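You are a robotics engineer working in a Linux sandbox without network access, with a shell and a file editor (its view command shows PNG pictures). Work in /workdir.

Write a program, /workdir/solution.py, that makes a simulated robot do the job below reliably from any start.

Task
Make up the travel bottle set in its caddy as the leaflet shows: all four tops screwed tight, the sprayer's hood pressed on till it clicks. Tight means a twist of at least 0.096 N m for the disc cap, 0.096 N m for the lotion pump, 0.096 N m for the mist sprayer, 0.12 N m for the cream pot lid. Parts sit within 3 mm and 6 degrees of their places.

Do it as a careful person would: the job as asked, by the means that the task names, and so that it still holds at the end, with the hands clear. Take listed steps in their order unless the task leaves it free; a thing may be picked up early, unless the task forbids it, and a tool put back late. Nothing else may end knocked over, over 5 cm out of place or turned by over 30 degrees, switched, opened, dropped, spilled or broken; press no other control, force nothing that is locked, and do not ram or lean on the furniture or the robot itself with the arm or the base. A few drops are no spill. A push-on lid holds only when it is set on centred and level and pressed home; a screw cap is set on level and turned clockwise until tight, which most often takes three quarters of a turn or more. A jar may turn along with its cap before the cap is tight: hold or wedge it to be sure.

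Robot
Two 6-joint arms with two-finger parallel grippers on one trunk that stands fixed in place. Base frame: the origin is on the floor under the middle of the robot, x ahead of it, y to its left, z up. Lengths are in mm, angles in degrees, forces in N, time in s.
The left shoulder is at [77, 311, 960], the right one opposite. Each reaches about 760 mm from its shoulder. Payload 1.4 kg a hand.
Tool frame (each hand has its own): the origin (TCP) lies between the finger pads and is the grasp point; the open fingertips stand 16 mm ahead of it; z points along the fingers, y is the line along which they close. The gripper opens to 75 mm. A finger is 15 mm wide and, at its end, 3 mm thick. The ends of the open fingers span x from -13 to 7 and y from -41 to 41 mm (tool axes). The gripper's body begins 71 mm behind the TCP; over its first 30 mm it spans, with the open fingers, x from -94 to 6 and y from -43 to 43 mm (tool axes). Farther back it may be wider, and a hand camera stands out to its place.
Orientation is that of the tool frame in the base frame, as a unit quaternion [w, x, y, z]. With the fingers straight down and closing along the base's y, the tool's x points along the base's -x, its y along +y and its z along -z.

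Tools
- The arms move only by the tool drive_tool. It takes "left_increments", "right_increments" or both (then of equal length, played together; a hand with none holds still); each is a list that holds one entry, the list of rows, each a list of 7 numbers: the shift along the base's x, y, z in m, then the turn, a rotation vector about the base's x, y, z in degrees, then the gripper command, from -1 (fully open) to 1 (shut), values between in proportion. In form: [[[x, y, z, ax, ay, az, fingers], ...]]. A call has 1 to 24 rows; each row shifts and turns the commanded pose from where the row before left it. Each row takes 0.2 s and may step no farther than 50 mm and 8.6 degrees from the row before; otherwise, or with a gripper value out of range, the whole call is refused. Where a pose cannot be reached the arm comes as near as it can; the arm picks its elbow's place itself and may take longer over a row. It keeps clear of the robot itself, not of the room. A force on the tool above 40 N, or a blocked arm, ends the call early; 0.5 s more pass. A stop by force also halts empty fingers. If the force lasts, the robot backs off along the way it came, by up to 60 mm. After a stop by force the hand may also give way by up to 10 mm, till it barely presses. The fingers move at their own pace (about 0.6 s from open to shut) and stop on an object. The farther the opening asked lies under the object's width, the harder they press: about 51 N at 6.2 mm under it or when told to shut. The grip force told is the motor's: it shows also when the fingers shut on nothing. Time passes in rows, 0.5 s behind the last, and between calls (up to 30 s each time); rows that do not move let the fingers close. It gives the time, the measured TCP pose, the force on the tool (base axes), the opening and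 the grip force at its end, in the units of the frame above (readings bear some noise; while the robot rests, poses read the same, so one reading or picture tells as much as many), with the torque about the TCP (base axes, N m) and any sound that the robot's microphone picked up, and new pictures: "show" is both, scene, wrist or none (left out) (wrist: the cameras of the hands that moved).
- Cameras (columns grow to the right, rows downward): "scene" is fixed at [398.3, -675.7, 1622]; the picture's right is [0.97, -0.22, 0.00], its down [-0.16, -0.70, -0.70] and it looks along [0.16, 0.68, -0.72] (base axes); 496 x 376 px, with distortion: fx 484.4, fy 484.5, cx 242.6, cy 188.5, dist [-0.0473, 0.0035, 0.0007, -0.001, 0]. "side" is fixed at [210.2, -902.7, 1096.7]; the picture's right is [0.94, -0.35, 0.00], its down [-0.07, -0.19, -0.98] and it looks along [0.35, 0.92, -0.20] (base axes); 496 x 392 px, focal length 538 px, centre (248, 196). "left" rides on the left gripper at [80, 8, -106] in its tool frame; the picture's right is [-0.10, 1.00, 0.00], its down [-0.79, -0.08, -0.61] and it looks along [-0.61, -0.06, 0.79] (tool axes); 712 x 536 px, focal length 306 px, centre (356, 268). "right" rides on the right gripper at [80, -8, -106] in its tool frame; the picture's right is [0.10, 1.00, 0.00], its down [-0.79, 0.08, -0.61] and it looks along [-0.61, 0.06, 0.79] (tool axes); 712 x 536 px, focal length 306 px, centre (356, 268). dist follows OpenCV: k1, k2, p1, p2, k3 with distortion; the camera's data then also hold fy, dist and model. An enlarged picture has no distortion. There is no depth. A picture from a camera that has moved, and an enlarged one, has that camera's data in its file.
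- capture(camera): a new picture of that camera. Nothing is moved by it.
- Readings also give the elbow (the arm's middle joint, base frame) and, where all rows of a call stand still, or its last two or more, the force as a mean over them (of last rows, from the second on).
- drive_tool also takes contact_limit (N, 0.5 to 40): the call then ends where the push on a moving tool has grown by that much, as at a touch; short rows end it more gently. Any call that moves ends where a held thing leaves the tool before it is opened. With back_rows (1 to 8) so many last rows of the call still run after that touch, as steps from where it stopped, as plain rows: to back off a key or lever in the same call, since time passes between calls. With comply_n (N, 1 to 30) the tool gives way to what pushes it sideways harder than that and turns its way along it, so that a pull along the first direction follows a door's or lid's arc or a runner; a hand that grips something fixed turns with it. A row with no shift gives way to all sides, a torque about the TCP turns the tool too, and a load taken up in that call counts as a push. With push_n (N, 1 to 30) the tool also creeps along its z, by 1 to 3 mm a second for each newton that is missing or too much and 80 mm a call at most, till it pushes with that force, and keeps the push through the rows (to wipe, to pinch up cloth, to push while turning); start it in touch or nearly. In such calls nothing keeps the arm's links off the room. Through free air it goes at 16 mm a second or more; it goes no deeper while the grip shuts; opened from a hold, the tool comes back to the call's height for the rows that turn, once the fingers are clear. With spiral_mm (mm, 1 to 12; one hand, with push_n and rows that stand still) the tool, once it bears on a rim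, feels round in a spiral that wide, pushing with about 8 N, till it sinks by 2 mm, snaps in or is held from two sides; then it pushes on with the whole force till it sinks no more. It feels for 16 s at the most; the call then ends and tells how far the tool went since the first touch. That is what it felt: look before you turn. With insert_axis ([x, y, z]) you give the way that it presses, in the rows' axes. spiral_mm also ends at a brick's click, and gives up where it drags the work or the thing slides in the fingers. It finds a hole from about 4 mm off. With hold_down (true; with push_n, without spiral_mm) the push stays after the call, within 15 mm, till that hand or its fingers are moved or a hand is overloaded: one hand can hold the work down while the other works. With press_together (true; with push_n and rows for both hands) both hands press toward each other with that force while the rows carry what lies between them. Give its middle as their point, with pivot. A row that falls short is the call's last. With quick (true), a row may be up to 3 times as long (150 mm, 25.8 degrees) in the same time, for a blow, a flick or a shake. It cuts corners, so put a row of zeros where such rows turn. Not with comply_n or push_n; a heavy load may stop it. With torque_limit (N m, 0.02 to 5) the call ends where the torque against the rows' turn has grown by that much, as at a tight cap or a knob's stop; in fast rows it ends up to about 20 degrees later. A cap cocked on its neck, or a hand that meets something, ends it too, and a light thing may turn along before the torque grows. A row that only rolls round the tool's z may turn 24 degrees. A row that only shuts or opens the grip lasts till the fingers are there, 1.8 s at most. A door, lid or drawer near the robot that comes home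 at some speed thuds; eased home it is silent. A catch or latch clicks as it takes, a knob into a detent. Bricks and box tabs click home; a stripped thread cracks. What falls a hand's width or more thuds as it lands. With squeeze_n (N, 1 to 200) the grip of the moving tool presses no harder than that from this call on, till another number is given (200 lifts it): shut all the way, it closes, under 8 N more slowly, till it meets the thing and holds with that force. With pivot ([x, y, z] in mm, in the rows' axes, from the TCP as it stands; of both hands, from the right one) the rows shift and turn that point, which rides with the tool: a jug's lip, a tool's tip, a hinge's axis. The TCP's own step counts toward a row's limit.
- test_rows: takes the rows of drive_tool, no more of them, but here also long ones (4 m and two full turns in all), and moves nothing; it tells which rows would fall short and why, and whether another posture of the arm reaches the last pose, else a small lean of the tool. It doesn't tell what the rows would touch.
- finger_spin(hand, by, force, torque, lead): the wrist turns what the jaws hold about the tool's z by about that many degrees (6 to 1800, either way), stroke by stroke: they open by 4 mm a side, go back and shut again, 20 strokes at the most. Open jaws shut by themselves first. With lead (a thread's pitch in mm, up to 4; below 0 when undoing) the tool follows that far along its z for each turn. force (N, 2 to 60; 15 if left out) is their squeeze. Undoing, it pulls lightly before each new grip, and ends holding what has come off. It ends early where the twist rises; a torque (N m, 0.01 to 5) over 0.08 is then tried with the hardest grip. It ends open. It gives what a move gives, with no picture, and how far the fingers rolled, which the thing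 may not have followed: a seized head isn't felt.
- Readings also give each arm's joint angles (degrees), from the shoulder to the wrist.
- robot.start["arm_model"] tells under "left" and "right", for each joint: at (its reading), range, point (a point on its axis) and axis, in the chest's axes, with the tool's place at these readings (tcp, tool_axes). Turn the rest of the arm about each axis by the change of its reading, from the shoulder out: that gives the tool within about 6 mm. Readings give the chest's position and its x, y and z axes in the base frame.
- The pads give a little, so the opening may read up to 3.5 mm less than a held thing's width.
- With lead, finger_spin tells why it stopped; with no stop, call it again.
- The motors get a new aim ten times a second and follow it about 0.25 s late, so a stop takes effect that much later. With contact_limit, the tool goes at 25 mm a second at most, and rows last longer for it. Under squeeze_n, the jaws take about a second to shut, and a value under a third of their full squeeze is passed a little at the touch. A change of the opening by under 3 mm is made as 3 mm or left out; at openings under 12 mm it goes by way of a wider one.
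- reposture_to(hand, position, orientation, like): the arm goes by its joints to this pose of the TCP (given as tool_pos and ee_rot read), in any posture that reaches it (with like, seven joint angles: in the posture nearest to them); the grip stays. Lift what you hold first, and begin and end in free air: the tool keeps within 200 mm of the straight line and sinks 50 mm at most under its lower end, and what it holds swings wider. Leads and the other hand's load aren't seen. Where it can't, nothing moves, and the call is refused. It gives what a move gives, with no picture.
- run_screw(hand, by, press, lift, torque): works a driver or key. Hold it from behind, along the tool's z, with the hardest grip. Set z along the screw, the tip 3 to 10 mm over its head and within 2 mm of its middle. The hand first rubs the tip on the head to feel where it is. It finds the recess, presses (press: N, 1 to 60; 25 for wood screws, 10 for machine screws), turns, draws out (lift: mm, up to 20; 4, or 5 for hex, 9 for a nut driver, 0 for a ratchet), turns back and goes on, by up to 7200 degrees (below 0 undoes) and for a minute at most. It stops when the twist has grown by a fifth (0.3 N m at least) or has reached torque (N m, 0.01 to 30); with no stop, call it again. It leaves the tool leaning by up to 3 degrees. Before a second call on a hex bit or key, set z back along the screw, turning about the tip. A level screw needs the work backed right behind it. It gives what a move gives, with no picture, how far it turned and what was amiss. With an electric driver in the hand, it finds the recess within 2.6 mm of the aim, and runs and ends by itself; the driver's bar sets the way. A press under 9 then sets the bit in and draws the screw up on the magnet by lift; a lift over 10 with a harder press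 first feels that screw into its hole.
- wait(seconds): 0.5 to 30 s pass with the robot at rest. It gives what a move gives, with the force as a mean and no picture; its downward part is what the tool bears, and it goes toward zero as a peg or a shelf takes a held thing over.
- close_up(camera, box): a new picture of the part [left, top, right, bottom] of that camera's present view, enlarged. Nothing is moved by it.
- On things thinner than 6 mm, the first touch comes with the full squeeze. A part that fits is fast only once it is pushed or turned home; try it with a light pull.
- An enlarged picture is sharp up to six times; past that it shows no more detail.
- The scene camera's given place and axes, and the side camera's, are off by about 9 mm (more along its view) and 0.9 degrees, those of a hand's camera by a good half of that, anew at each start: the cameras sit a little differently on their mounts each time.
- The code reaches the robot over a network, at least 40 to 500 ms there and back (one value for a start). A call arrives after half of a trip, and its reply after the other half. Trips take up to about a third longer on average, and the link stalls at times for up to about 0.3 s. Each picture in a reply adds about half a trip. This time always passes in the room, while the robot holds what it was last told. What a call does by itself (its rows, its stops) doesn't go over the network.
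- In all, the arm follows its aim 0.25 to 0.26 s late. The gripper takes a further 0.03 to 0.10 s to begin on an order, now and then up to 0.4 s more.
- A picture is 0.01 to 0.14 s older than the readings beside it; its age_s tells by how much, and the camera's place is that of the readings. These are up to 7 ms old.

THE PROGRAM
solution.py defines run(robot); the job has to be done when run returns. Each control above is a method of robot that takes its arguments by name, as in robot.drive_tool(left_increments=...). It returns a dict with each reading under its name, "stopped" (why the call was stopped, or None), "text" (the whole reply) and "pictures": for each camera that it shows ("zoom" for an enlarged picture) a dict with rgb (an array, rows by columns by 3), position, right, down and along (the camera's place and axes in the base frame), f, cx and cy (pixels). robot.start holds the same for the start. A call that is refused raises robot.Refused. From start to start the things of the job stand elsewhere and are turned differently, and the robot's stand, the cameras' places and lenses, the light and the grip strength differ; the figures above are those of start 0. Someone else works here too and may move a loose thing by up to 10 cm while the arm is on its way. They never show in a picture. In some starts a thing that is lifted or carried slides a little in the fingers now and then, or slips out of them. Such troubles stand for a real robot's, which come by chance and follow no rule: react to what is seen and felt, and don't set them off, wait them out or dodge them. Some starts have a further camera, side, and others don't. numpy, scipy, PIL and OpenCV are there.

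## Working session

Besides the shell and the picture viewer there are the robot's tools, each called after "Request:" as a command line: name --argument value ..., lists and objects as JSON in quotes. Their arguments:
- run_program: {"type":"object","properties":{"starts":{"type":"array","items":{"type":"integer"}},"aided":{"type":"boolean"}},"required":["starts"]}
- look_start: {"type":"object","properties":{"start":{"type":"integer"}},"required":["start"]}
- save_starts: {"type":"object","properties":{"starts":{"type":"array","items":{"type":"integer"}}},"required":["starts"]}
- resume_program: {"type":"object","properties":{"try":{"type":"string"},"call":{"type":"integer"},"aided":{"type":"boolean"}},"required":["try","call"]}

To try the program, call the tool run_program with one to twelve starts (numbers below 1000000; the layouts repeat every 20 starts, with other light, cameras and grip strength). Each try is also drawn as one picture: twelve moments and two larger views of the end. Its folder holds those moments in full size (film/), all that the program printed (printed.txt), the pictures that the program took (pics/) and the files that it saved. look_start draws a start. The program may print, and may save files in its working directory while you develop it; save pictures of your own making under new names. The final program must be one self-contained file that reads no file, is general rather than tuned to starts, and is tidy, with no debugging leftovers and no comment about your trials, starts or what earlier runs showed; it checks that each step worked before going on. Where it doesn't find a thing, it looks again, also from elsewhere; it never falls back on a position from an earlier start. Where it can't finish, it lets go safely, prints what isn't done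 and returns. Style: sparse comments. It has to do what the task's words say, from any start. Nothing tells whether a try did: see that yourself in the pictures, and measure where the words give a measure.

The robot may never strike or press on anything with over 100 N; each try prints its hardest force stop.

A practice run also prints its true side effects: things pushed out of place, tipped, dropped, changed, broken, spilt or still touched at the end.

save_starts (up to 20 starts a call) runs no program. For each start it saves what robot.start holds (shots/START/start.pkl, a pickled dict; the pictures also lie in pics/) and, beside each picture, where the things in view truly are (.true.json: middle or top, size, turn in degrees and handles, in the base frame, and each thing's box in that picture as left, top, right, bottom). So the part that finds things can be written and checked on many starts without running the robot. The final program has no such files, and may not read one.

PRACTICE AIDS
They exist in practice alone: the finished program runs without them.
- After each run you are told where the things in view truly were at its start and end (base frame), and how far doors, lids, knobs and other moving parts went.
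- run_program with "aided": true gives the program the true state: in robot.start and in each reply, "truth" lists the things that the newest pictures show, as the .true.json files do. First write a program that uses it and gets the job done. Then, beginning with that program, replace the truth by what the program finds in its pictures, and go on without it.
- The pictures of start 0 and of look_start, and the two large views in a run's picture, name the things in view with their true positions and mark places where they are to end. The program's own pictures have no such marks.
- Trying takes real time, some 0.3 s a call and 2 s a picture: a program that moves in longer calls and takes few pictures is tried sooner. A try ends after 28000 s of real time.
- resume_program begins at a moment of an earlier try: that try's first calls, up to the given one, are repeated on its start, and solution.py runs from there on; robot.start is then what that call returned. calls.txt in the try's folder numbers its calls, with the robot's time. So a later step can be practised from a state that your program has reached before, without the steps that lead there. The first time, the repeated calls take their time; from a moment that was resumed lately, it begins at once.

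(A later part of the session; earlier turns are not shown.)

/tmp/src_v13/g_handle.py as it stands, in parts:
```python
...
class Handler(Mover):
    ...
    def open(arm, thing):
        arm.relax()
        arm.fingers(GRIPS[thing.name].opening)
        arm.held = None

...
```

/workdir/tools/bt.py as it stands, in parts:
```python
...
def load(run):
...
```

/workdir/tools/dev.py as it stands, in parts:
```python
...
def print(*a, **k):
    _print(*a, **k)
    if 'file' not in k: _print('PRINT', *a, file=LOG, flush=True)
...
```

View /tmp/ends038.png

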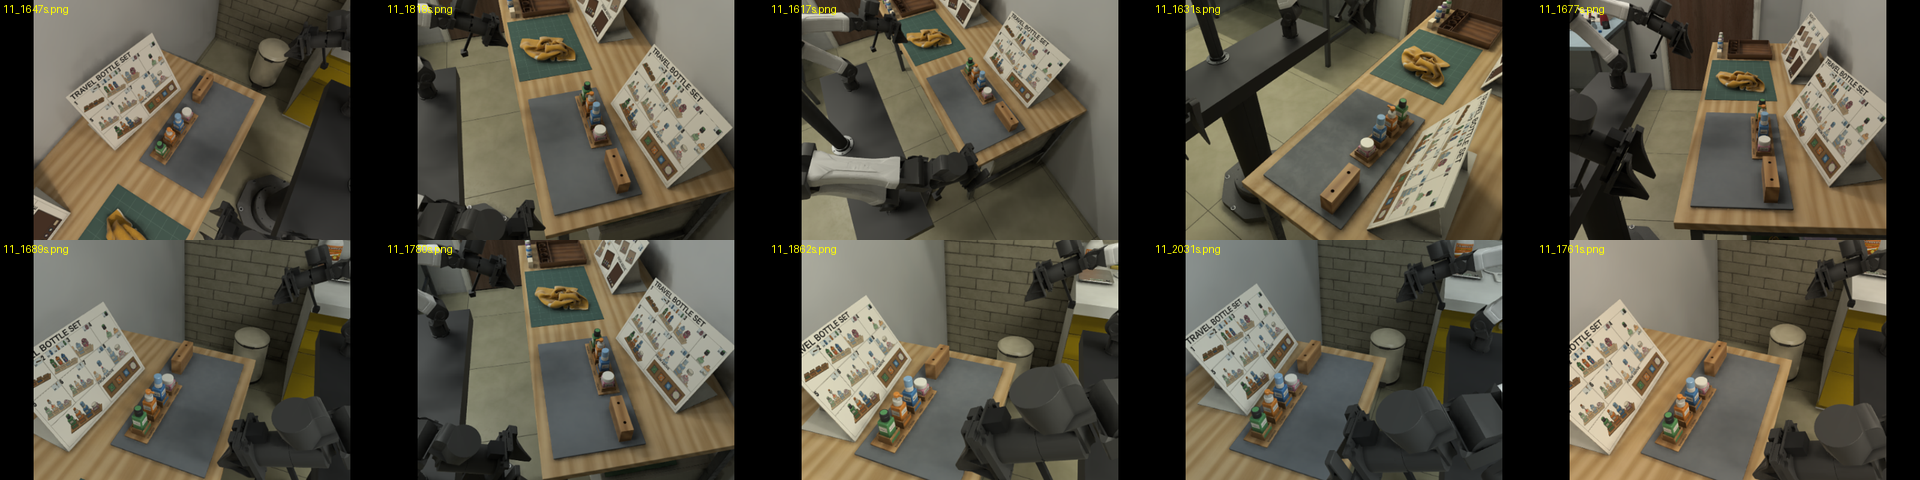

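Request:
run_program --starts '[320,321,322,323,324,325,326,327,328,329]'

```text
start 320: the program ran to its end; ended at 1896 s after 1067 calls; force stops 0; side effects: none; picture: runs/039_start320/film.png
truly, at the start (base frame, mm): green refill bottle middle [500.0, 235.0, 792.0], turned -90.0 degrees; orange refill bottle middle [500.0, 160.0, 792.0], turned -90.0 degrees; blue refill bottle middle [500.0, 85.0, 792.0], turned -90.0 degrees; pink cream pot middle [500.0, 5.0, 773.0], turned -90.0 degrees; disc cap middle [490.0, -75.0, 760.0], turned -90.0 degrees; lotion pump middle [656.0, -110.0, 803.0], turned -90.0 degrees; mist sprayer middle [660.0, -185.0, 802.0], turned -90.0 degrees; sprayer hood middle [555.0, -185.0, 761.0], turned 180.0 degrees; cream pot lid middle [480.0, -160.0, 756.0], turned -90.0 degrees; grey work board middle [575.0, 25.0, 777.0], turned -90.0 degrees; bottle caddy middle [655.0, 110.0, 765.0], turned -90.0 degrees
truly, at the end (base frame, mm): green refill bottle middle [654.0, 209.0, 798.0], turned -91.0 degrees; orange refill bottle middle [653.0, 145.0, 798.0], turned -91.0 degrees; blue refill bottle middle [651.0, 81.0, 798.0], turned -91.0 degrees; pink cream pot middle [649.0, 14.0, 779.0], turned -94.0 degrees; disc cap middle [654.0, 209.0, 843.0], turned -52.0 degrees; lotion pump middle [649.0, 145.0, 820.0], turned -90.0 degrees; mist sprayer middle [651.0, 81.0, 819.0], turned -46.0 degrees; sprayer hood middle [651.0, 81.0, 861.0], turned -170.0 degrees; cream pot lid middle [649.0, 14.0, 803.0], turned -33.0 degrees; hair towel middle [576.0, 576.0, 763.0], its own corners [[556.0, 567.0, 745.0], [682.0, 479.0, 748.0], [667.0, 660.0, 745.0], [465.0, 712.0, 745.0]], 33% lying open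; bottle caddy middle [652.0, 112.0, 765.0], turned -91.0 degrees
The set is made up.

start 321: the program ran to its end; ended at 1846 s after 1024 calls; force stops 0; side effects: none; picture: runs/039_start321/film.png
truly, at the start (base frame, mm): green refill bottle middle [500.0, 235.0, 792.0], turned -90.0 degrees; orange refill bottle middle [500.0, 160.0, 792.0], turned -90.0 degrees; blue refill bottle middle [500.0, 85.0, 792.0], turned -90.0 degrees; pink cream pot middle [500.0, 5.0, 773.0], turned -90.0 degrees; disc cap middle [490.0, -75.0, 760.0], turned -90.0 degrees; lotion pump middle [656.0, -110.0, 803.0], turned -90.0 degrees; mist sprayer middle [660.0, -185.0, 802.0], turned -90.0 degrees; sprayer hood middle [555.0, -185.0, 761.0], turned 180.0 degrees; cream pot lid middle [480.0, -160.0, 756.0], turned -90.0 degrees; grey work board middle [575.0, 25.0, 777.0], turned -90.0 degrees; bottle caddy middle [655.0, 110.0, 765.0], turned -90.0 degrees
truly, at the end (base frame, mm): green refill bottle middle [654.0, 211.0, 798.0], turned -93.0 degrees; orange refill bottle middle [651.0, 146.0, 798.0], turned -95.0 degrees; blue refill bottle middle [647.0, 83.0, 798.0], turned -93.0 degrees; pink cream pot middle [643.0, 17.0, 779.0], turned -95.0 degrees; disc cap middle [654.0, 211.0, 843.0], turned -41.0 degrees; lotion pump middle [647.0, 147.0, 820.0], turned -95.0 degrees; mist sprayer middle [647.0, 83.0, 819.0], turned -31.0 degrees; sprayer hood middle [647.0, 83.0, 861.0], turned -116.0 degrees; cream pot lid middle [643.0, 17.0, 803.0], turned -86.0 degrees; hair towel middle [576.0, 576.0, 763.0], its own corners [[556.0, 567.0, 745.0], [682.0, 479.0, 748.0], [667.0, 660.0, 745.0], [465.0, 712.0, 745.0]], 33% lying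 open; bottle caddy middle [649.0, 114.0, 765.0], turned -93.0 degrees
The set is made up.

start 322: the program ran to its end; ended at 1836 s after 1024 calls; force stops 0; side effects: none; picture: runs/039_start322/film.png
truly, at the start (base frame, mm): green refill bottle middle [500.0, 235.0, 792.0], turned -90.0 degrees; orange refill bottle middle [500.0, 160.0, 792.0], turned -90.0 degrees; blue refill bottle middle [500.0, 85.0, 792.0], turned -90.0 degrees; pink cream pot middle [500.0, 5.0, 773.0], turned -90.0 degrees; disc cap middle [490.0, -75.0, 760.0], turned -90.0 degrees; lotion pump middle [656.0, -110.0, 803.0], turned -90.0 degrees; mist sprayer middle [660.0, -185.0, 802.0], turned -90.0 degrees; sprayer hood middle [555.0, -185.0, 761.0], turned 180.0 degrees; cream pot lid middle [480.0, -160.0, 756.0], turned -90.0 degrees; grey work board middle [575.0, 25.0, 777.0], turned -90.0 degrees; bottle caddy middle [655.0, 110.0, 765.0], turned -90.0 degrees
truly, at the end (base frame, mm): green refill bottle middle [656.0, 209.0, 798.0], turned -91.0 degrees; orange refill bottle middle [656.0, 144.0, 798.0], turned -94.0 degrees; blue refill bottle middle [654.0, 80.0, 798.0], turned -91.0 degrees; pink cream pot middle [654.0, 14.0, 779.0], turned -93.0 degrees; disc cap middle [656.0, 209.0, 843.0], turned -46.0 degrees; lotion pump middle [652.0, 144.0, 820.0], turned -90.0 degrees; mist sprayer middle [654.0, 80.0, 819.0], turned -69.0 degrees; sprayer hood middle [654.0, 80.0, 861.0], turned -123.0 degrees; cream pot lid middle [654.0, 14.0, 803.0], turned -91.0 degrees; hair towel middle [576.0, 576.0, 763.0], its own corners [[556.0, 567.0, 745.0], [682.0, 479.0, 748.0], [667.0, 660.0, 745.0], [465.0, 712.0, 745.0]], 33%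 lying open; bottle caddy middle [655.0, 112.0, 765.0], turned -91.0 degrees
The set is made up.

start 323: the program ran to its end; ended at 1787 s after 1067 calls; force stops 0; side effects: none; picture: runs/039_start323/film.png
truly, at the start (base frame, mm): green refill bottle middle [500.0, 235.0, 792.0], turned -90.0 degrees; orange refill bottle middle [500.0, 160.0, 792.0], turned -90.0 degrees; blue refill bottle middle [500.0, 85.0, 792.0], turned -90.0 degrees; pink cream pot middle [500.0, 5.0, 773.0], turned -90.0 degrees; disc cap middle [490.0, -75.0, 760.0], turned -90.0 degrees; lotion pump middle [656.0, -110.0, 803.0], turned -90.0 degrees; mist sprayer middle [660.0, -185.0, 802.0], turned -90.0 degrees; sprayer hood middle [555.0, -185.0, 761.0], turned 180.0 degrees; cream pot lid middle [480.0, -160.0, 756.0], turned -90.0 degrees; grey work board middle [575.0, 25.0, 777.0], turned -90.0 degrees; bottle caddy middle [655.0, 110.0, 765.0], turned -90.0 degrees
truly, at the end (base frame, mm): green refill bottle middle [658.0, 207.0, 798.0], turned -91.0 degrees; orange refill bottle middle [657.0, 143.0, 798.0], turned -91.0 degrees; blue refill bottle middle [656.0, 79.0, 798.0], turned -91.0 degrees; pink cream pot middle [655.0, 13.0, 779.0], turned -93.0 degrees; disc cap middle [658.0, 207.0, 843.0], turned -48.0 degrees; lotion pump middle [653.0, 143.0, 820.0], turned -90.0 degrees; mist sprayer middle [656.0, 79.0, 819.0], turned -34.0 degrees; sprayer hood middle [656.0, 79.0, 861.0], turned -120.0 degrees; cream pot lid middle [655.0, 13.0, 803.0], turned -90.0 degrees; hair towel middle [576.0, 576.0, 763.0], its own corners [[556.0, 567.0, 745.0], [682.0, 479.0, 748.0], [667.0, 660.0, 745.0], [465.0, 712.0, 745.0]],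 33% lying open; bottle caddy middle [656.0, 111.0, 765.0], turned -91.0 degrees
The set is made up.

start 324: the program ran to its end; ended at 1608 s after 1025 calls; force stops 0; side effects: none; picture: runs/039_start324/film.png
truly, at the start (base frame, mm): green refill bottle middle [500.0, 235.0, 792.0], turned -90.0 degrees; orange refill bottle middle [500.0, 160.0, 792.0], turned -90.0 degrees; blue refill bottle middle [500.0, 85.0, 792.0], turned -90.0 degrees; pink cream pot middle [500.0, 5.0, 773.0], turned -90.0 degrees; disc cap middle [490.0, -75.0, 760.0], turned -90.0 degrees; lotion pump middle [656.0, -110.0, 803.0], turned -90.0 degrees; mist sprayer middle [660.0, -185.0, 802.0], turned -90.0 degrees; sprayer hood middle [555.0, -185.0, 761.0], turned 180.0 degrees; cream pot lid middle [480.0, -160.0, 756.0], turned -90.0 degrees; hair towel middle [576.0, 576.0, 763.0], its own corners [[556.0, 567.0, 745.0], [682.0, 479.0, 748.0], [667.0, 660.0, 745.0], [465.0, 712.0, 745.0]], 33% lying open
truly, at the end (base frame, mm): green refill bottle middle [658.0, 206.0, 798.0], turned -93.0 degrees; orange refill bottle middle [654.0, 142.0, 798.0], turned -95.0 degrees; blue refill bottle middle [651.0, 79.0, 798.0], turned -94.0 degrees; pink cream pot middle [646.0, 12.0, 779.0], turned -96.0 degrees; disc cap middle [658.0, 206.0, 843.0], turned -70.0 degrees; lotion pump middle [651.0, 143.0, 820.0], turned -94.0 degrees; mist sprayer middle [651.0, 79.0, 819.0], turned -56.0 degrees; sprayer hood middle [651.0, 79.0, 861.0], turned -178.0 degrees; cream pot lid middle [646.0, 12.0, 803.0], turned -94.0 degrees; hair towel middle [576.0, 576.0, 763.0], its own corners [[556.0, 567.0, 745.0], [682.0, 479.0, 748.0], [667.0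, 660.0, 745.0], [465.0, 712.0, 745.0]], 33% lying open; bottle caddy middle [652.0, 110.0, 765.0], turned -94.0 degrees
The set is made up.

start 325: the program ran to its end; ended at 1506 s after 940 calls; force stops 0; side effects: none; picture: runs/039_start325/film.png
truly, at the start (base frame, mm): green refill bottle middle [500.0, 235.0, 792.0], turned -90.0 degrees; orange refill bottle middle [500.0, 160.0, 792.0], turned -90.0 degrees; blue refill bottle middle [500.0, 85.0, 792.0], turned -90.0 degrees; pink cream pot middle [500.0, 5.0, 773.0], turned -90.0 degrees; disc cap middle [490.0, -75.0, 760.0], turned -90.0 degrees; lotion pump middle [656.0, -110.0, 803.0], turned -90.0 degrees; mist sprayer middle [660.0, -185.0, 802.0], turned -90.0 degrees; sprayer hood middle [555.0, -185.0, 761.0], turned 180.0 degrees; cream pot lid middle [480.0, -160.0, 756.0], turned -90.0 degrees; hair towel middle [576.0, 576.0, 763.0], its own corners [[556.0, 567.0, 745.0], [682.0, 479.0, 748.0], [667.0, 660.0, 745.0], [465.0, 712.0, 745.0]], 33% lying open
truly, at the end (base frame, mm): green refill bottle middle [651.0, 209.0, 798.0], turned -90.0 degrees; orange refill bottle middle [651.0, 144.0, 798.0], turned -91.0 degrees; blue refill bottle middle [651.0, 81.0, 798.0], turned -90.0 degrees; pink cream pot middle [650.0, 14.0, 779.0], turned -92.0 degrees; disc cap middle [651.0, 209.0, 843.0], turned -50.0 degrees; lotion pump middle [647.0, 144.0, 820.0], turned -85.0 degrees; mist sprayer middle [651.0, 81.0, 819.0], turned -54.0 degrees; sprayer hood middle [651.0, 81.0, 861.0], turned -117.0 degrees; cream pot lid middle [650.0, 14.0, 803.0], turned -47.0 degrees; hair towel middle [576.0, 576.0, 763.0], its own corners [[556.0, 567.0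, 745.0], [682.0, 479.0, 748.0], [667.0, 660.0, 745.0], [465.0, 712.0, 745.0]], 33% lying open; bottle caddy middle [650.0, 112.0, 765.0], turned -90.0 degrees
The set is made up.

start 326: the program ran to its end; ended at 1845 s after 1072 calls; force stops 0; side effects: none; picture: runs/039_start326/film.png
truly, at the start (base frame, mm): green refill bottle middle [500.0, 235.0, 792.0], turned -90.0 degrees; orange refill bottle middle [500.0, 160.0, 792.0], turned -90.0 degrees; blue refill bottle middle [500.0, 85.0, 792.0], turned -90.0 degrees; pink cream pot middle [500.0, 5.0, 773.0], turned -90.0 degrees; disc cap middle [490.0, -75.0, 760.0], turned -90.0 degrees; lotion pump middle [656.0, -110.0, 803.0], turned -90.0 degrees; mist sprayer middle [660.0, -185.0, 802.0], turned -90.0 degrees; sprayer hood middle [555.0, -185.0, 761.0], turned 180.0 degrees; cream pot lid middle [480.0, -160.0, 756.0], turned -90.0 degrees; bottle caddy middle [655.0, 110.0, 765.0], turned -90.0 degrees; grey work board middle [575.0, 25.0, 777.0], turned -90.0 degrees
truly, at the end (base frame, mm): green refill bottle middle [654.0, 210.0, 798.0], turned -91.0 degrees; orange refill bottle middle [653.0, 146.0, 798.0], turned -94.0 degrees; blue refill bottle middle [651.0, 82.0, 798.0], turned -91.0 degrees; pink cream pot middle [650.0, 16.0, 779.0], turned -93.0 degrees; disc cap middle [654.0, 210.0, 843.0], turned -50.0 degrees; lotion pump middle [650.0, 146.0, 820.0], turned -93.0 degrees; mist sprayer middle [651.0, 82.0, 819.0], turned -61.0 degrees; sprayer hood middle [651.0, 82.0, 861.0], turned -118.0 degrees; cream pot lid middle [650.0, 16.0, 803.0], turned -83.0 degrees; hair towel middle [576.0, 576.0, 763.0], its own corners [[556.0,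 567.0, 745.0], [682.0, 479.0, 748.0], [667.0, 660.0, 745.0], [465.0, 712.0, 745.0]], 33% lying open; bottle caddy middle [652.0, 114.0, 765.0], turned -91.0 degrees
The set is made up.

start 327: the program ran to its end; ended at 1819 s after 1054 calls; force stops 0; side effects: none; picture: runs/039_start327/film.png
truly, at the start (base frame, mm): green refill bottle middle [500.0, 235.0, 792.0], turned -90.0 degrees; orange refill bottle middle [500.0, 160.0, 792.0], turned -90.0 degrees; blue refill bottle middle [500.0, 85.0, 792.0], turned -90.0 degrees; pink cream pot middle [500.0, 5.0, 773.0], turned -90.0 degrees; disc cap middle [490.0, -75.0, 760.0], turned -90.0 degrees; lotion pump middle [656.0, -110.0, 803.0], turned -90.0 degrees; mist sprayer middle [660.0, -185.0, 802.0], turned -90.0 degrees; sprayer hood middle [555.0, -185.0, 761.0], turned 180.0 degrees; cream pot lid middle [480.0, -160.0, 756.0], turned -90.0 degrees; grey work board middle [575.0, 25.0, 777.0], turned -90.0 degrees; bottle caddy middle [655.0, 110.0, 765.0], turned -90.0 degrees
truly, at the end (base frame, mm): green refill bottle middle [656.0, 208.0, 798.0], turned -93.0 degrees; orange refill bottle middle [655.0, 144.0, 798.0], turned -93.0 degrees; blue refill bottle middle [654.0, 80.0, 798.0], turned -92.0 degrees; pink cream pot middle [653.0, 14.0, 779.0], turned -93.0 degrees; disc cap middle [656.0, 208.0, 843.0], turned -58.0 degrees; lotion pump middle [652.0, 144.0, 820.0], turned -85.0 degrees; mist sprayer middle [654.0, 80.0, 819.0], turned -32.0 degrees; sprayer hood middle [654.0, 80.0, 861.0], turned -177.0 degrees; cream pot lid middle [653.0, 14.0, 803.0], turned -56.0 degrees; hair towel middle [576.0, 576.0, 763.0], its own corners [[556.0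, 567.0, 745.0], [682.0, 479.0, 748.0], [667.0, 660.0, 745.0], [465.0, 712.0, 745.0]], 33% lying open; bottle caddy middle [654.0, 112.0, 765.0], turned -91.0 degrees
The set is made up.

start 328: the program ran to its end; ended at 1842 s after 1008 calls; force stops 0; side effects: none; picture: runs/039_start328/film.png
truly, at the start (base frame, mm): green refill bottle middle [500.0, 235.0, 792.0], turned -90.0 degrees; orange refill bottle middle [500.0, 160.0, 792.0], turned -90.0 degrees; blue refill bottle middle [500.0, 85.0, 792.0], turned -90.0 degrees; pink cream pot middle [500.0, 5.0, 773.0], turned -90.0 degrees; disc cap middle [490.0, -75.0, 760.0], turned -90.0 degrees; lotion pump middle [656.0, -110.0, 803.0], turned -90.0 degrees; mist sprayer middle [660.0, -185.0, 802.0], turned -90.0 degrees; sprayer hood middle [555.0, -185.0, 761.0], turned 180.0 degrees; cream pot lid middle [480.0, -160.0, 756.0], turned -90.0 degrees; bottle caddy middle [655.0, 110.0, 765.0], turned -90.0 degrees; grey work board middle [575.0, 25.0, 777.0], turned -90.0 degrees
truly, at the end (base frame, mm): green refill bottle middle [656.0, 207.0, 798.0], turned -92.0 degrees; orange refill bottle middle [654.0, 144.0, 798.0], turned -93.0 degrees; blue refill bottle middle [653.0, 79.0, 798.0], turned -92.0 degrees; pink cream pot middle [650.0, 13.0, 779.0], turned -94.0 degrees; disc cap middle [656.0, 207.0, 843.0], turned -52.0 degrees; lotion pump middle [651.0, 144.0, 820.0], turned -92.0 degrees; mist sprayer middle [653.0, 79.0, 819.0], turned -49.0 degrees; sprayer hood middle [653.0, 79.0, 861.0], turned -121.0 degrees; cream pot lid middle [650.0, 13.0, 803.0], turned -42.0 degrees; hair towel middle [576.0, 576.0, 763.0], its own corners [[556.0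, 567.0, 745.0], [682.0, 479.0, 748.0], [667.0, 660.0, 745.0], [465.0, 712.0, 745.0]], 33% lying open; bottle caddy middle [653.0, 111.0, 765.0], turned -92.0 degrees
The set is made up.

start 329: the program ran to its end; ended at 1745 s after 1078 calls; force stops 0; side effects: none; picture: runs/039_start329/film.png
truly, at the start (base frame, mm): green refill bottle middle [500.0, 235.0, 792.0], turned -90.0 degrees; orange refill bottle middle [500.0, 160.0, 792.0], turned -90.0 degrees; blue refill bottle middle [500.0, 85.0, 792.0], turned -90.0 degrees; pink cream pot middle [500.0, 5.0, 773.0], turned -90.0 degrees; disc cap middle [490.0, -75.0, 760.0], turned -90.0 degrees; lotion pump middle [656.0, -110.0, 803.0], turned -90.0 degrees; mist sprayer middle [660.0, -185.0, 802.0], turned -90.0 degrees; sprayer hood middle [555.0, -185.0, 761.0], turned 180.0 degrees; cream pot lid middle [480.0, -160.0, 756.0], turned -90.0 degrees; grey work board middle [575.0, 25.0, 777.0], turned -90.0 degrees; bottle caddy middle [655.0, 110.0, 765.0], turned -90.0 degrees
truly, at the end (base frame, mm): green refill bottle middle [657.0, 208.0, 798.0], turned -92.0 degrees; orange refill bottle middle [655.0, 144.0, 798.0], turned -92.0 degrees; blue refill bottle middle [654.0, 80.0, 798.0], turned -91.0 degrees; pink cream pot middle [652.0, 14.0, 779.0], turned -94.0 degrees; disc cap middle [657.0, 208.0, 843.0], turned -58.0 degrees; lotion pump middle [652.0, 144.0, 820.0], turned -92.0 degrees; mist sprayer middle [654.0, 80.0, 819.0], turned -40.0 degrees; sprayer hood middle [654.0, 80.0, 861.0], turned -162.0 degrees; cream pot lid middle [652.0, 14.0, 803.0], turned -101.0 degrees; hair towel middle [576.0, 576.0, 763.0], its own corners [[556.0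, 567.0, 745.0], [682.0, 479.0, 748.0], [667.0, 660.0, 745.0], [465.0, 712.0, 745.0]], 33% lying open; bottle caddy middle [654.0, 112.0, 765.0], turned -92.0 degrees
The set is made up.
```

```bash
cd /workdir; ls runs/039_start327/pics | head -8; ls runs/031_start88 | head -20; cat tools/dev.py | head -80; cat tools/full.py; grep -n "say(" src/h_job.py src/g_handle.py | cut -c1-220
```

```text
000_left.json
000_left.png
000_right.json
000_right.png
000_scene.json
000_scene.png
000_side.json
000_side.png
calls.pkl
calls.txt
film
film.png
log.txt
looks.pkl
ov
pics
printed.txt
solution.py
state_blue.pkl
state_disc.pkl
state_disc_on.pkl
state_green.pkl
state_hood.pkl
state_hood_on.pkl
state_lid.pkl
state_lid_on.pkl
state_orange.pkl
state_pot.pkl


# ================================================================ dev hooks
import pickle, time, os, traceback, sys
np.set_printoptions(precision=2, suppress=True, linewidth=220)
exec(open('/workdir/tools/draw.py').read())
LOG = open('log.txt', 'w')
def say(*a): print(*a, file=LOG, flush=True)
_print = print
def print(*a, **k):
    _print(*a, **k)
    if 'file' not in k: _print('PRINT', *a, file=LOG, flush=True)
Job.done=property(lambda S:{t.name for t in S.things if t.done},lambda S,v:[setattr(t,'done',t.name in v) for t in S.things])
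class Spy:
    def __init__(s, robot):
        s.r, s.start, s.Refused, s.n, s.t = robot, robot.start, robot.Refused, 0, 0; s.truth = None
        s.f = open('calls.pkl', 'wb'); s.keep('start', {}, robot.start)
    def keep(s, name, k, r):
        r = dict(r); r['pictures'] = {c: {a: b for a, b in p.items() if a != 'rgb'} for c, p in (r.get('pictures') or {}).items()}
        pickle.dump((name, k, r), s.f); s.f.flush()
    def __getattr__(s, name):
        def call(**k):
            r = getattr(s.r, name)(**k); s.n += 1; s.keep(name, k, r); s.t = r.get('time', s.t); s.truth = r.get('truth')
            extra = {a: b for a, b in r.items() if a not in s.start and a not in ('truth','stops so far','taken') and 'mean force' not in a and 'joints allow' not in a and b}
            if r.get('stopped') or (extra and name not in('capture','close_up')): say('  #%d' % s.n, name, 'stopped:', r.get('stopped'), extra)
            return r
        return call
TRUE=dict(green='green refill bottle',orange='orange refill bottle',blue='blue refill bottle',pot='pink cream pot',disc='disc cap',pump='lotion pump',sprayer='mist sprayer',hood='sprayer hood',lid='cream pot lid',caddy='bottle caddy')
_look = Scene.look
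def look(self, eye, *things, **k):
    pickle.dump(dict(snapshot(self),arm=eye.name,named=[t.name for t in things]),LOOKS); LOOKS.flush()
    T0, before = eye.T, {t: t.T for t in self.things if t.known}; t0 = time.time()
    v = _look(self, eye, *things, **k); n = self.robot.n
    say('#%d t=%.0f look %s innov' % (n, self.robot.t, eye.name), gap(eye.T, T0), 'all %.2f' % v.match(), ' '.join('%s:%.2f/%d%s' % (t.name, t.match, t.support, gap(t.T, before[t]).round(1) if t in things or t.parent is eye else '') for t in v.things if t.support and (t in things or t.match < .6 or t.parent is eye or t is self.board)), '%.1fs' % (time.time() - t0))
    tr=getattr(self.robot,'truth',None) or []; tr=tr['things'] if isinstance(tr,dict) else tr
    for t in v.things:
        for d in tr:
            if d['name']==TRUE.get(t.name) and (t in things or t.parent is eye):
                B=pose((575,25,748))@inv(self.board.T)@t.T; mid=t.shape.middle*(t.name not in('pump','sprayer'))+(t.name in('pump','sprayer'))*np.array([0,0,-12.])
                say('      %s est-true'%t.name,(apply(B,mid)-d['centre']).round(1),'lean %.1f/%s'%(lean_of(B),d.get('tilt')),'yaw %.0f/%s'%(yaw_of(B),d.get('yaw')),d.get('foot_top_z'))
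    os.makedirs('ov', exist_ok=True)
    cv2.imwrite('ov/%03d.jpg' % n, overlay(v)[:, :, ::-1], [1, 85])
    return v
Scene.look = look
LOOKS=open('looks.pkl','wb')
def snapshot(S):
    return dict(n=S.robot.n, things={t.name: (t.local, t.parent and t.parent.name, t.slack, t.rest, t.depth) for t in S.things},
        arms={a.name: {k: (v if k != 'held' else v and v.name) for k, v in vars(a).items() if k not in ('robot', 'reply')} for a in S.arms},
        done=S.done, holes={t.name: h.offset for t, h in S.holes.items()})
def save_state(S, tag):
    pickle.dump(snapshot(S), open('state_%s.pkl' % tag, 'wb'))
    say('STATE', tag, 'call', S.robot.n)
def load_state(S, path):
    d = pickle.load(open(path, 'rb')); nodes = {**S.named, 'left': S.left, 'right': S.right, None: None}
    for k, (l, p, sl, r, dp) in d['things'].items(): t = S.named[k]; t.local, t.parent, t.slack, t.rest, t.depth = l, nodes[p], sl, r, dp
    for a in S.arms: vars(a).update(d['arms'][a.name]); a.held = nodes[a.held]
    S.done = d['done']; S.holes = {S.named[k]: Spot(S.block, o, TUBE) for k, o in d['holes'].items()}
def guarded(f):
    def run(robot):
        try: f(Spy(robot))
        except Exception: say(traceback.format_exc()); print(traceback.format_exc()[-200:])
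    return run
def resume(robot,cls,run,tag,base=None):
    g={}; src=open('/workdir/tools/rep.py').read(); exec('import glob,pickle,os,cv2\n'+src[src.index('def calls'):],g)
    S=cls(g['Replay']('/workdir/runs/'+(base or run))); load_state(S,'/workdir/runs/%s/state_%s.pkl'%(run,tag)); S.robot=robot
    for a in S.arms: a.robot=robot
    robot.n=pickle.load(open('/workdir/runs/%s/state_%s.pkl'%(run,tag),'rb'))['n']
    return S
run = guarded(run)
src/h_job.py:80:        say('   stroke', top.name, turned, np.array(twists[2:]), 'base %.2f' % np.median(readings), arm.opening)
src/h_job.py:97:        say('   height %.1f' % top.local[2, 3], 'yaw %.0f' % yaw_of(top.local), 'caddy', self.caddy.place, '%.1f' % yaw_of(self.caddy.T))
src/h_job.py:136:        say('SWING', arm.name, tilt, run[0], run[-1])
src/h_job.py:148:        say('TIGHT', top.name, stops, total, 'height %.1f' % top.local[2, 3], 'caddy', self.caddy.place, yaw_of(self.caddy.T))
src/h_job.py:175:        say('PRESS', arm.name, stance)
src/h_job.py:182:            say('   hood', hood.local[:3, 3], lean_of(hood.T))
src/h_job.py:185:            say('   touch %.1f' % reached)
src/h_job.py:192:            say('   press', force, gap(arm.T, touch), arm.heard)
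src/h_job.py:198:                say('HOOD', hood.local[:3, 3], lean_of(hood.T))
src/h_job.py:222:                say('TROUBLE', self.undone()[:1], trouble)
src/g_handle.py:56:                    say('      share', thing.name, '%.2f %.2f match %.2f' % (shown, share, thing.match))
src/g_handle.py:179:            say('      closed', thing.name, arm.opening, gap(arm.T, goal))
src/g_handle.py:182:                say('      lowered', gap(arm.T, goal))
src/g_handle.py:234:                say('      hold', thing.name, slack[4], turn, 'match %.2f -> %.2f' % (held[1][self.things.index(thing)][1], thing.match), bonus, thing.stray(thing.shape.middle))
src/g_handle.py:242:        say('SLID' if least else '      taken', thing.name, thing.stray(thing.shape.middle))
src/g_handle.py:259:            say('      sink %.1f aim %.1f' % (height(), aim), gap(arm.T, goal(height())), push)
src/g_handle.py:306:                say('   landed', thing.name, '%.1f' % height, aims[0])
src/g_handle.py:312:                    say('   seen %.1f' % height)
src/g_handle.py:338:        say('DOWN', thing.name, arm.name, spot.offset, spot.lean, spot.drop, 'heading %.0f tilt %.0f' % (heading_of(arm.T), -np.degrees(np.arcsin(arm.T[2, 0]))))
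src/g_handle.py:375:            say('RIGHTING', thing.name, '%.0f' % lean_of(thing.T), grip[0].name, grip[1:])
src/g_handle.py:391:                say('PLAN', thing.name, arm.name, plan[1:], stop.base.name, stop.offset)
src/g_handle.py:403:            say('DROPPED', arm.held.name)
```

```bash
cd /workdir && cat > /tmp/pumpyaw.py <<'E'
import pickle,glob,numpy as np,re
def calls(p):
    f=open(p,'rb')
    while True:
        try: yield pickle.load(f)
        except Exception: return
for d in sorted(glob.glob('runs/02[567]_*')+glob.glob('runs/03[125]_*')):
    try: n_on=pickle.load(open(d+'/state_pump_on.pkl','rb'))['n']; n_end=pickle.load(open(d+'/state_pump.pkl','rb'))['n']
    except Exception as e: continue
    log=open(d+'/log.txt').read()
    seq=[]
    for i,(name,k,r) in enumerate(calls(d+'/calls.pkl')):
        tr=r.get('truth') or []; tr=tr['things'] if isinstance(tr,dict) else tr
        T={t['name']:t for t in tr}
        if 'lotion pump' in T and 'orange refill bottle' in T:
            p,b=T['lotion pump'],T['orange refill bottle']
            seq.append((i,p['centre'][2],p.get('yaw'),b.get('yaw')))
    on=[s for s in seq if s[0]<=n_on and s[1]<828]
    pre=[s for s in seq if s[0]<=n_on and 828<=s[1]<900]
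    end=[s for s in seq if s[0]>=n_end]
    print(d[5:],'pre',pre[-1:] ,'on',on[:1],'end',end[:1])
E
python /tmp/pumpyaw.py | cut -c1-170
```

```text
025_start40 pre [(383, 828.0, -90.0, -91.0)] on [(0, 803.0, -90.0, -90.0)] end [(565, 820.0, -90.0, -93.0)]
025_start41 pre [(382, 831.0, -89.0, -91.0)] on [(0, 803.0, -90.0, -90.0)] end [(568, 820.0, -92.0, -93.0)]
025_start42 pre [(403, 828.0, -90.0, -90.0)] on [(0, 803.0, -90.0, -90.0)] end [(573, 820.0, -92.0, -93.0)]
025_start43 pre [(398, 829.0, -89.0, -90.0)] on [(0, 803.0, -90.0, -90.0)] end [(583, 820.0, -92.0, -94.0)]
025_start44 pre [(381, 830.0, -90.0, -91.0)] on [(0, 803.0, -90.0, -90.0)] end [(560, 820.0, -93.0, -94.0)]
025_start45 pre [(390, 832.0, -89.0, -90.0)] on [(0, 803.0, -90.0, -90.0)] end [(650, 820.0, -92.0, -93.0)]
025_start46 pre [(392, 832.0, -90.0, -91.0)] on [(0, 803.0, -90.0, -90.0)] end [(577, 820.0, -91.0, -92.0)]
025_start47 pre [(390, 831.0, -91.0, -92.0)] on [(0, 803.0, -90.0, -90.0)] end [(668, 820.0, -94.0, -95.0)]
025_start48 pre [(468, 829.0, -98.0, -92.0)] on [(0, 803.0, -90.0, -90.0)] end [(737, 820.0, -91.0, -94.0)]
025_start58 pre [(412, 831.0, -90.0, -90.0)] on [(0, 803.0, -90.0, -90.0)] end [(617, 820.0, -87.0, -93.0)]
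026_start49 pre [(421, 831.0, -90.0, -91.0)] on [(0, 803.0, -90.0, -90.0)] end [(626, 820.0, -95.0, -96.0)]
026_start50 pre [(411, 829.0, -94.0, -93.0)] on [(0, 803.0, -90.0, -90.0)] end [(585, 820.0, -97.0, -96.0)]
026_start51 pre [(401, 829.0, -90.0, -90.0)] on [(0, 803.0, -90.0, -90.0)] end [(765, 820.0, -92.0, -93.0)]
026_start52 pre [(391, 830.0, -90.0, -91.0)] on [(0, 803.0, -90.0, -90.0)] end [(572, 820.0, -94.0, -95.0)]
026_start53 pre [(386, 829.0, -90.0, -91.0)] on [(0, 803.0, -90.0, -90.0)] end [(578, 820.0, -89.0, -93.0)]
026_start54 pre [(383, 828.0, -90.0, -90.0)] on [(0, 803.0, -90.0, -90.0)] end [(547, 820.0, -92.0, -92.0)]
026_start55 pre [(377, 830.0, -90.0, -90.0)] on [(0, 803.0, -90.0, -90.0)] end [(533, 820.0, -93.0, -93.0)]
026_start56 pre [(401, 830.0, -90.0, -90.0)] on [(0, 803.0, -90.0, -90.0)] end [(793, 820.0, -93.0, -93.0)]
026_start57 pre [(375, 828.0, -90.0, -91.0)] on [(0, 803.0, -90.0, -90.0)] end [(560, 820.0, -92.0, -93.0)]
026_start59 pre [(395, 833.0, -90.0, -90.0)] on [(0, 803.0, -90.0, -90.0)] end [(697, 820.0, -90.0, -93.0)]
027_start60 pre [(412, 828.0, -89.0, -91.0)] on [(0, 803.0, -90.0, -90.0)] end [(575, 820.0, -86.0, -94.0)]
027_start61 pre [(399, 828.0, -89.0, -90.0)] on [(0, 803.0, -90.0, -90.0)] end [(563, 820.0, -92.0, -93.0)]
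027_start62 pre [(398, 829.0, -89.0, -90.0)] on [(0, 803.0, -90.0, -90.0)] end [(571, 820.0, -92.0, -93.0)]
027_start63 pre [(395, 828.0, -92.0, -91.0)] on [(0, 803.0, -90.0, -90.0)] end [(571, 820.0, -93.0, -92.0)]
027_start64 pre [(380, 831.0, -90.0, -91.0)] on [(0, 803.0, -90.0, -90.0)] end [(539, 820.0, -93.0, -94.0)]
027_start65 pre [(377, 832.0, -91.0, -91.0)] on [(0, 803.0, -90.0, -90.0)] end [(544, 820.0, -94.0, -94.0)]
027_start66 pre [(395, 828.0, -89.0, -90.0)] on [(0, 803.0, -90.0, -90.0)] end [(557, 820.0, -87.0, -93.0)]
027_start67 pre [(362, 829.0, -89.0, -90.0)] on [(0, 803.0, -90.0, -90.0)] end [(531, 820.0, -92.0, -93.0)]
027_start68 pre [(355, 829.0, -94.0, -90.0)] on [(0, 803.0, -90.0, -90.0)] end [(514, 820.0, -97.0, -93.0)]
027_start69 pre [(386, 829.0, -90.0, -90.0)] on [(0, 803.0, -90.0, -90.0)] end [(545, 820.0, -93.0, -93.0)]
031_start88 pre [(366, 832.0, -90.0, -91.0)] on [(0, 803.0, -90.0, -90.0)] end [(528, 820.0, -93.0, -94.0)]
031_start89 pre [(371, 830.0, -89.0, -90.0)] on [(0, 803.0, -90.0, -90.0)] end [(526, 820.0, -92.0, -93.0)]
031_start90 pre [(373, 828.0, -90.0, -91.0)] on [(0, 803.0, -90.0, -90.0)] end [(532, 820.0, -93.0, -94.0)]
031_start91 pre [(386, 828.0, -90.0, -91.0)] on [(0, 803.0, -90.0, -90.0)] end [(561, 820.0, -94.0, -94.0)]
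031_start92 pre [(367, 831.0, -91.0, -91.0)] on [(0, 803.0, -90.0, -90.0)] end [(542, 820.0, -94.0, -94.0)]
031_start93 pre [(416, 828.0, -89.0, -89.0)] on [(0, 803.0, -90.0, -90.0)] end [(593, 820.0, -92.0, -93.0)]
031_start94 pre [(392, 829.0, -89.0, -90.0)] on [(0, 803.0, -90.0, -90.0)] end [(555, 820.0, -93.0, -93.0)]
031_start95 pre [(387, 832.0, -92.0, -91.0)] on [(0, 803.0, -90.0, -90.0)] end [(551, 820.0, -95.0, -94.0)]
031_start96 pre [(361, 828.0, -89.0, -90.0)] on [(0, 803.0, -90.0, -90.0)] end [(528, 820.0, -92.0, -93.0)]
031_start97 pre [(405, 829.0, -90.0, -91.0)] on [(0, 803.0, -90.0, -90.0)] end [(563, 820.0, -93.0, -94.0)]
032_start100 pre [(349, 828.0, -89.0, -90.0)] on [(0, 803.0, -90.0, -90.0)] end [(539, 820.0, -92.0, -93.0)]
032_start102 pre [(403, 828.0, -89.0, -90.0)] on [(0, 803.0, -90.0, -90.0)] end [(569, 820.0, -93.0, -94.0)]
032_start103 pre [(391, 830.0, -90.0, -90.0)] on [(0, 803.0, -90.0, -90.0)] end [(562, 820.0, -93.0, -93.0)]
032_start104 pre [(372, 828.0, -89.0, -90.0)] on [(0, 803.0, -90.0, -90.0)] end [(523, 820.0, -93.0, -93.0)]
032_start107 pre [(373, 829.0, -88.0, -90.0)] on [(0, 803.0, -90.0, -90.0)] end [(536, 820.0, -91.0, -93.0)]
032_start109 pre [(381, 829.0, -90.0, -90.0)] on [(0, 803.0, -90.0, -90.0)] end [(541, 820.0, -92.0, -93.0)]
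032_start112 pre [(370, 832.0, -93.0, -91.0)] on [(0, 803.0, -90.0, -90.0)] end [(529, 820.0, -96.0, -94.0)]
032_start116 pre [(405, 830.0, -89.0, -90.0)] on [(0, 803.0, -90.0, -90.0)] end [(583, 820.0, -92.0, -94.0)]
032_start119 pre [(390, 832.0, -90.0, -91.0)] on [(0, 803.0, -90.0, -90.0)] end [(564, 820.0, -93.0, -93.0)]
032_start136 pre [(377, 831.0, -90.0, -90.0)] on [(0, 803.0, -90.0, -90.0)] end [(543, 820.0, -93.0, -93.0)]
035_start210 pre [(526, 831.0, -90.0, -91.0)] on [(0, 803.0, -90.0, -90.0)] end [(693, 820.0, -93.0, -94.0)]
035_start211 pre [(443, 829.0, -90.0, -91.0)] on [(0, 803.0, -90.0, -90.0)] end [(605, 820.0, -94.0, -95.0)]
035_start212 pre [(409, 828.0, -90.0, -91.0)] on [(0, 803.0, -90.0, -90.0)] end [(569, 820.0, -92.0, -94.0)]
035_start213 pre [(535, 829.0, -88.0, -90.0)] on [(0, 803.0, -90.0, -90.0)] end [(721, 820.0, -89.0, -93.0)]
035_start214 pre [(408, 829.0, -90.0, -90.0)] on [(0, 803.0, -90.0, -90.0)] end [(560, 820.0, -92.0, -93.0)]
035_start216 pre [(453, 828.0, -90.0, -91.0)] on [(0, 803.0, -90.0, -90.0)] end [(625, 820.0, -92.0, -94.0)]
035_start217 pre [(480, 830.0, -91.0, -91.0)] on [(0, 803.0, -90.0, -90.0)] end [(647, 820.0, -88.0, -94.0)]
035_start218 pre [(491, 832.0, -90.0, -90.0)] on [(0, 803.0, -90.0, -90.0)] end [(658, 820.0, -93.0, -93.0)]
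035_start304 pre [(462, 832.0, -91.0, -91.0)] on [(0, 803.0, -90.0, -90.0)] end [(623, 820.0, -94.0, -95.0)]
```

```bash
cd /workdir && for d in 025_start58 027_start60 027_start66 035_start217 025_start48 027_start61; do echo == $d; grep -nE "stroke pump|TIGHT pump|landed pump|TROUBLE" runs/$d/log.txt | awk '{a[NR]=$0} END{for(i=1;i<=NR;i++) if(i<=3||i>NR-3) print a[i]}' | cut -c1-260; done
```

```text
== 025_start58
177:TROUBLE ['disc'] the disc is not where it was
311:   landed pump 0.1 0
313:   stroke pump 15 [-0.01  0.    0.01] base 0.04 24.8
379:   stroke pump 3 [-0.01] base 0.03 24.8
385:   stroke pump 57.0 [ 0.02  0.    0.04 -0.02  0.07  0.06  0.09  0.06  0.09  0.13  0.06  0.18  0.09  0.16  0.22] base 0.03 24.8
394:TIGHT pump 1 745.0 height 76.9 caddy [653.33 107.83 742.6 ] -0.7724905570534271
== 027_start60
140:TROUBLE ['pot'] the pot is not where it was
299:   landed pump 0.6 0
301:   stroke pump 33 [-0.03 -0.03  0.01  0.   -0.01] base 0.04 25.0
355:   stroke pump 108 [-0.02  0.01  0.02 -0.02  0.01 -0.01 -0.02  0.05  0.01  0.01  0.  ] base 0.04 24.8
364:   stroke pump 40.5 [-0.02  0.   -0.03  0.08  0.05  0.11  0.1   0.12  0.13  0.14  0.19] base 0.04 25.0
373:TIGHT pump 1 691.5 height 77.3 caddy [651.85 107.55 748.04] -2.2165825808551034
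== 027_start66
290:   landed pump 0.2 0
292:   stroke pump 24 [ 0.   -0.02 -0.03 -0.01] base 0.04 25.2
309:   stroke pump 78 [-0.03  0.03  0.   -0.02 -0.01  0.   -0.05 -0.01] base 0.04 24.8
339:   stroke pump 114 [ 0.01  0.01 -0.01 -0.01 -0.01  0.   -0.02 -0.02 -0.02  0.02 -0.06] base 0.03 25.2
345:   stroke pump 43.5 [-0.04 -0.03  0.    0.07  0.09  0.1   0.1   0.1   0.09  0.13  0.14  0.16  0.19] base 0.03 25.2
354:TIGHT pump 1 697.5 height 76.8 caddy [654.26 119.77 733.74] -0.5022400162491971
== 035_start217
363:   landed pump 0.4 0
365:   stroke pump 18 [0.01 0.01 0.01] base 0.04 24.9
382:   stroke pump 78 [ 0.    0.    0.02  0.03  0.04 -0.01 -0.02 -0.02] base 0.04 24.9
419:   stroke pump 108 [ 0.    0.01 -0.01  0.   -0.02  0.02  0.    0.    0.    0.   -0.01] base 0.03 24.9
426:   stroke pump 54.0 [-0.03  0.04  0.02  0.    0.07  0.12  0.07  0.13  0.13  0.11  0.12  0.16  0.2 ] base 0.03 24.6
435:TIGHT pump 1 714.0 height 76.7 caddy [643.69 121.52 760.88] -1.5899616778284034
== 025_start48
155:TROUBLE ['pot'] the left arm was stopped: stopped in row 4 (left hand): the held thing left the tool; the commanded pose is now the measured one
328:   landed pump 0.9 0
330:   stroke pump 57 [ 0.02  0.04  0.01 -0.02  0.01 -0.04  0.02] base 0.04 25.0
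439:   stroke pump 3 [0.05] base 0.03 24.8
445:   stroke pump 66.0 [0.01 0.02 0.04 0.01 0.01 0.08 0.12 0.12 0.1  0.14 0.12 0.17 0.15 0.2 ] base 0.03 25.0
454:TIGHT pump 1 774.0 height 77.1 caddy [633.76 104.67 752.35] -3.9337177298725767
== 027_start61
289:   landed pump 0.2 0
291:   stroke pump 66 [-0.01  0.   -0.02 -0.02 -0.01  0.   -0.01] base 0.04 24.8
308:   stroke pump 33 [-0.05  0.   -0.01 -0.01 -0.06] base 0.04 24.9
338:   stroke pump 120 [-0.01  0.01  0.01 -0.01  0.03 -0.02 -0.01  0.02  0.    0.03  0.01 -0.03] base 0.03 24.9
344:   stroke pump 55.5 [-0.02  0.01  0.01  0.08  0.05  0.09  0.11  0.1   0.11  0.1   0.12  0.17  0.16  0.16  0.15  0.13  0.13  0.16  0.15  0.16  0.17] base 0.03 24.8
353:TIGHT pump 1 667.5 height 76.7 caddy [648.33 107.82 734.18] 0.2290907447652459
```

```bash
cd /workdir && cat > /tmp/pumpyaw2.py <<'E'
import pickle,glob,numpy as np,re,sys
from scipy.spatial.transform import Rotation as Ro
def calls(p):
    f=open(p,'rb')
    while True:
        try: yield pickle.load(f)
        except Exception: return
d='runs/'+sys.argv[1]; top,fl=sys.argv[2],sys.argv[3]; a,b=int(sys.argv[4]),int(sys.argv[5])
for i,(name,k,r) in enumerate(calls(d+'/calls.pkl')):
    if a<=i<=b:
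        tr=r.get('truth') or []; tr=tr['things'] if isinstance(tr,dict) else tr
        T={t['name']:t for t in tr}
        g=lambda n:[(t['centre'][2],t.get('yaw')) for m,t in T.items() if n in m][:1]
        q=r.get('left_ee_rot'); h=None
        if q is not None:
            R=Ro.from_quat([*q[1:],q[0]]).as_matrix(); h=round(float(np.degrees(np.arctan2(-R[0,1],R[1,1]))),1)
        print(i,name[:7],g(top),g(fl),'head',h,'Mz',r.get('left_ft_torque',[0]*3)[2],'op',r.get('left_opening'))
E
python /tmp/pumpyaw2.py 027_start60 pump orange 548 575; python /tmp/pumpyaw2.py 027_start60 pump orange 410 430;  sed -n 1,218p src/d_arm.py | grep -nA14 -E "def (relax|twist)"
```

```text
548 drive_t [(820.0, -48.0)] [(798.0, -93.0)] head 40.6 Mz -0.05 op 52.9
549 capture [(820.0, -48.0)] [(798.0, -93.0)] head None Mz 0 op None
550 drive_t [(820.0, -48.0)] [(799.0, -93.0)] head 41.0 Mz 0.0 op 25.2
551 drive_t [(820.0, -48.0)] [(799.0, -93.0)] head 41.1 Mz 0.02 op 25.2
552 drive_t [(820.0, -48.0)] [(798.0, -93.0)] head 41.2 Mz 0.0 op 53.3
553 capture [(820.0, -48.0)] [(798.0, -93.0)] head None Mz 0 op None
554 drive_t [(820.0, -48.0)] [(798.0, -93.0)] head 41.1 Mz 0.06 op 53.3
555 drive_t [(820.0, -48.0)] [(798.0, -93.0)] head 40.9 Mz -0.02 op 53.3
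556 drive_t [(820.0, -48.0)] [(798.0, -93.0)] head 40.6 Mz -0.01 op 53.3
557 drive_t [(820.0, -48.0)] [(798.0, -93.0)] head 40.7 Mz 0.03 op 53.3
558 drive_t [(820.0, -47.0)] [(799.0, -92.0)] head 40.8 Mz 0.02 op 25.0
559 drive_t [(820.0, -50.0)] [(798.0, -94.0)] head 38.1 Mz 0.02 op 25.0
560 drive_t [(820.0, -52.0)] [(798.0, -94.0)] head 35.2 Mz 0.04 op 25.0
561 drive_t [(820.0, -65.0)] [(798.0, -94.0)] head 22.8 Mz 0.01 op 25.0
562 drive_t [(820.0, -76.0)] [(798.0, -94.0)] head 11.2 Mz 0.12 op 25.0
563 drive_t [(820.0, -78.0)] [(798.0, -94.0)] head 9.7 Mz 0.09 op 25.0
564 drive_t [(820.0, -79.0)] [(798.0, -94.0)] head 8.2 Mz 0.15 op 25.0
565 drive_t [(820.0, -81.0)] [(798.0, -94.0)] head 6.8 Mz 0.14 op 25.0
566 drive_t [(820.0, -82.0)] [(798.0, -94.0)] head 5.3 Mz 0.16 op 25.0
567 drive_t [(820.0, -83.0)] [(798.0, -94.0)] head 3.8 Mz 0.17 op 25.0
568 drive_t [(820.0, -85.0)] [(798.0, -94.0)] head 2.4 Mz 0.18 op 25.0
569 drive_t [(820.0, -86.0)] [(798.0, -94.0)] head 0.8 Mz 0.23 op 25.0
570 drive_t [(820.0, -86.0)] [(799.0, -94.0)] head 0.8 Mz 0.08 op 25.0
571 drive_t [(820.0, -86.0)] [(798.0, -94.0)] head 0.8 Mz 0.04 op 52.9
572 capture [(820.0, -86.0)] [(798.0, -94.0)] head None Mz 0 op None
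573 drive_t [(820.0, -86.0)] [(798.0, -94.0)] head -15.6 Mz 0.05 op 52.9
574 drive_t [(820.0, -86.0)] [(798.0, -94.0)] head -15.5 Mz 0.02 op 52.9
575 capture [(820.0, -86.0)] [(798.0, -94.0)] head None Mz 0 op None
410 drive_t [(835.0, -89.0)] [(798.0, -91.0)] head -19.1 Mz -0.01 op 25.0
411 drive_t [(831.0, -89.0)] [(798.0, -91.0)] head -19.1 Mz 0.0 op 25.0
412 drive_t [(828.0, -89.0)] [(798.0, -91.0)] head -19.0 Mz -0.01 op 25.0
413 drive_t [(826.0, -89.0)] [(799.0, -91.0)] head -19.1 Mz -0.01 op 25.0
414 drive_t [(826.0, -89.0)] [(799.0, -91.0)] head -19.1 Mz 0.02 op 25.0
415 drive_t [(826.0, -89.0)] [(798.0, -91.0)] head -19.0 Mz 0.03 op 25.0
416 drive_t [(825.0, -89.0)] [(798.0, -91.0)] head -18.9 Mz 0.0 op 25.0
417 drive_t [(826.0, -89.0)] [(799.0, -91.0)] head -18.9 Mz -0.03 op 25.0
418 drive_t [(826.0, -92.0)] [(798.0, -94.0)] head -21.5 Mz 0.01 op 25.0
419 drive_t [(826.0, -95.0)] [(798.0, -94.0)] head -24.7 Mz 0.01 op 25.0
420 drive_t [(825.0, -107.0)] [(799.0, -94.0)] head -36.5 Mz 0.05 op 25.0
421 drive_t [(825.0, -119.0)] [(798.0, -94.0)] head -48.7 Mz 0.04 op 25.0
422 drive_t [(825.0, -122.0)] [(798.0, -94.0)] head -51.5 Mz 0.03 op 25.0
423 drive_t [(825.0, -122.0)] [(798.0, -94.0)] head -51.5 Mz 0.01 op 25.0
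424 drive_t [(825.0, -122.0)] [(798.0, -94.0)] head -51.7 Mz -0.01 op 52.9
425 drive_t [(825.0, -122.0)] [(798.0, -94.0)] head -18.9 Mz -0.05 op 52.9
426 drive_t [(825.0, -122.0)] [(798.0, -94.0)] head -18.7 Mz 0.04 op 52.9
427 capture [(825.0, -122.0)] [(798.0, -94.0)] head None Mz 0 op None
428 drive_t [(825.0, -122.0)] [(798.0, -94.0)] head -18.7 Mz 0.0 op 52.9
429 drive_t [(825.0, -122.0)] [(798.0, -94.0)] head -15.9 Mz -0.01 op 52.9
430 capture [(825.0, -122.0)] [(798.0, -94.0)] head None Mz 0 op None
216:    def relax(self):
217-        """Takes the load off what the hand touches."""
218-        self.follow([self.T])
```

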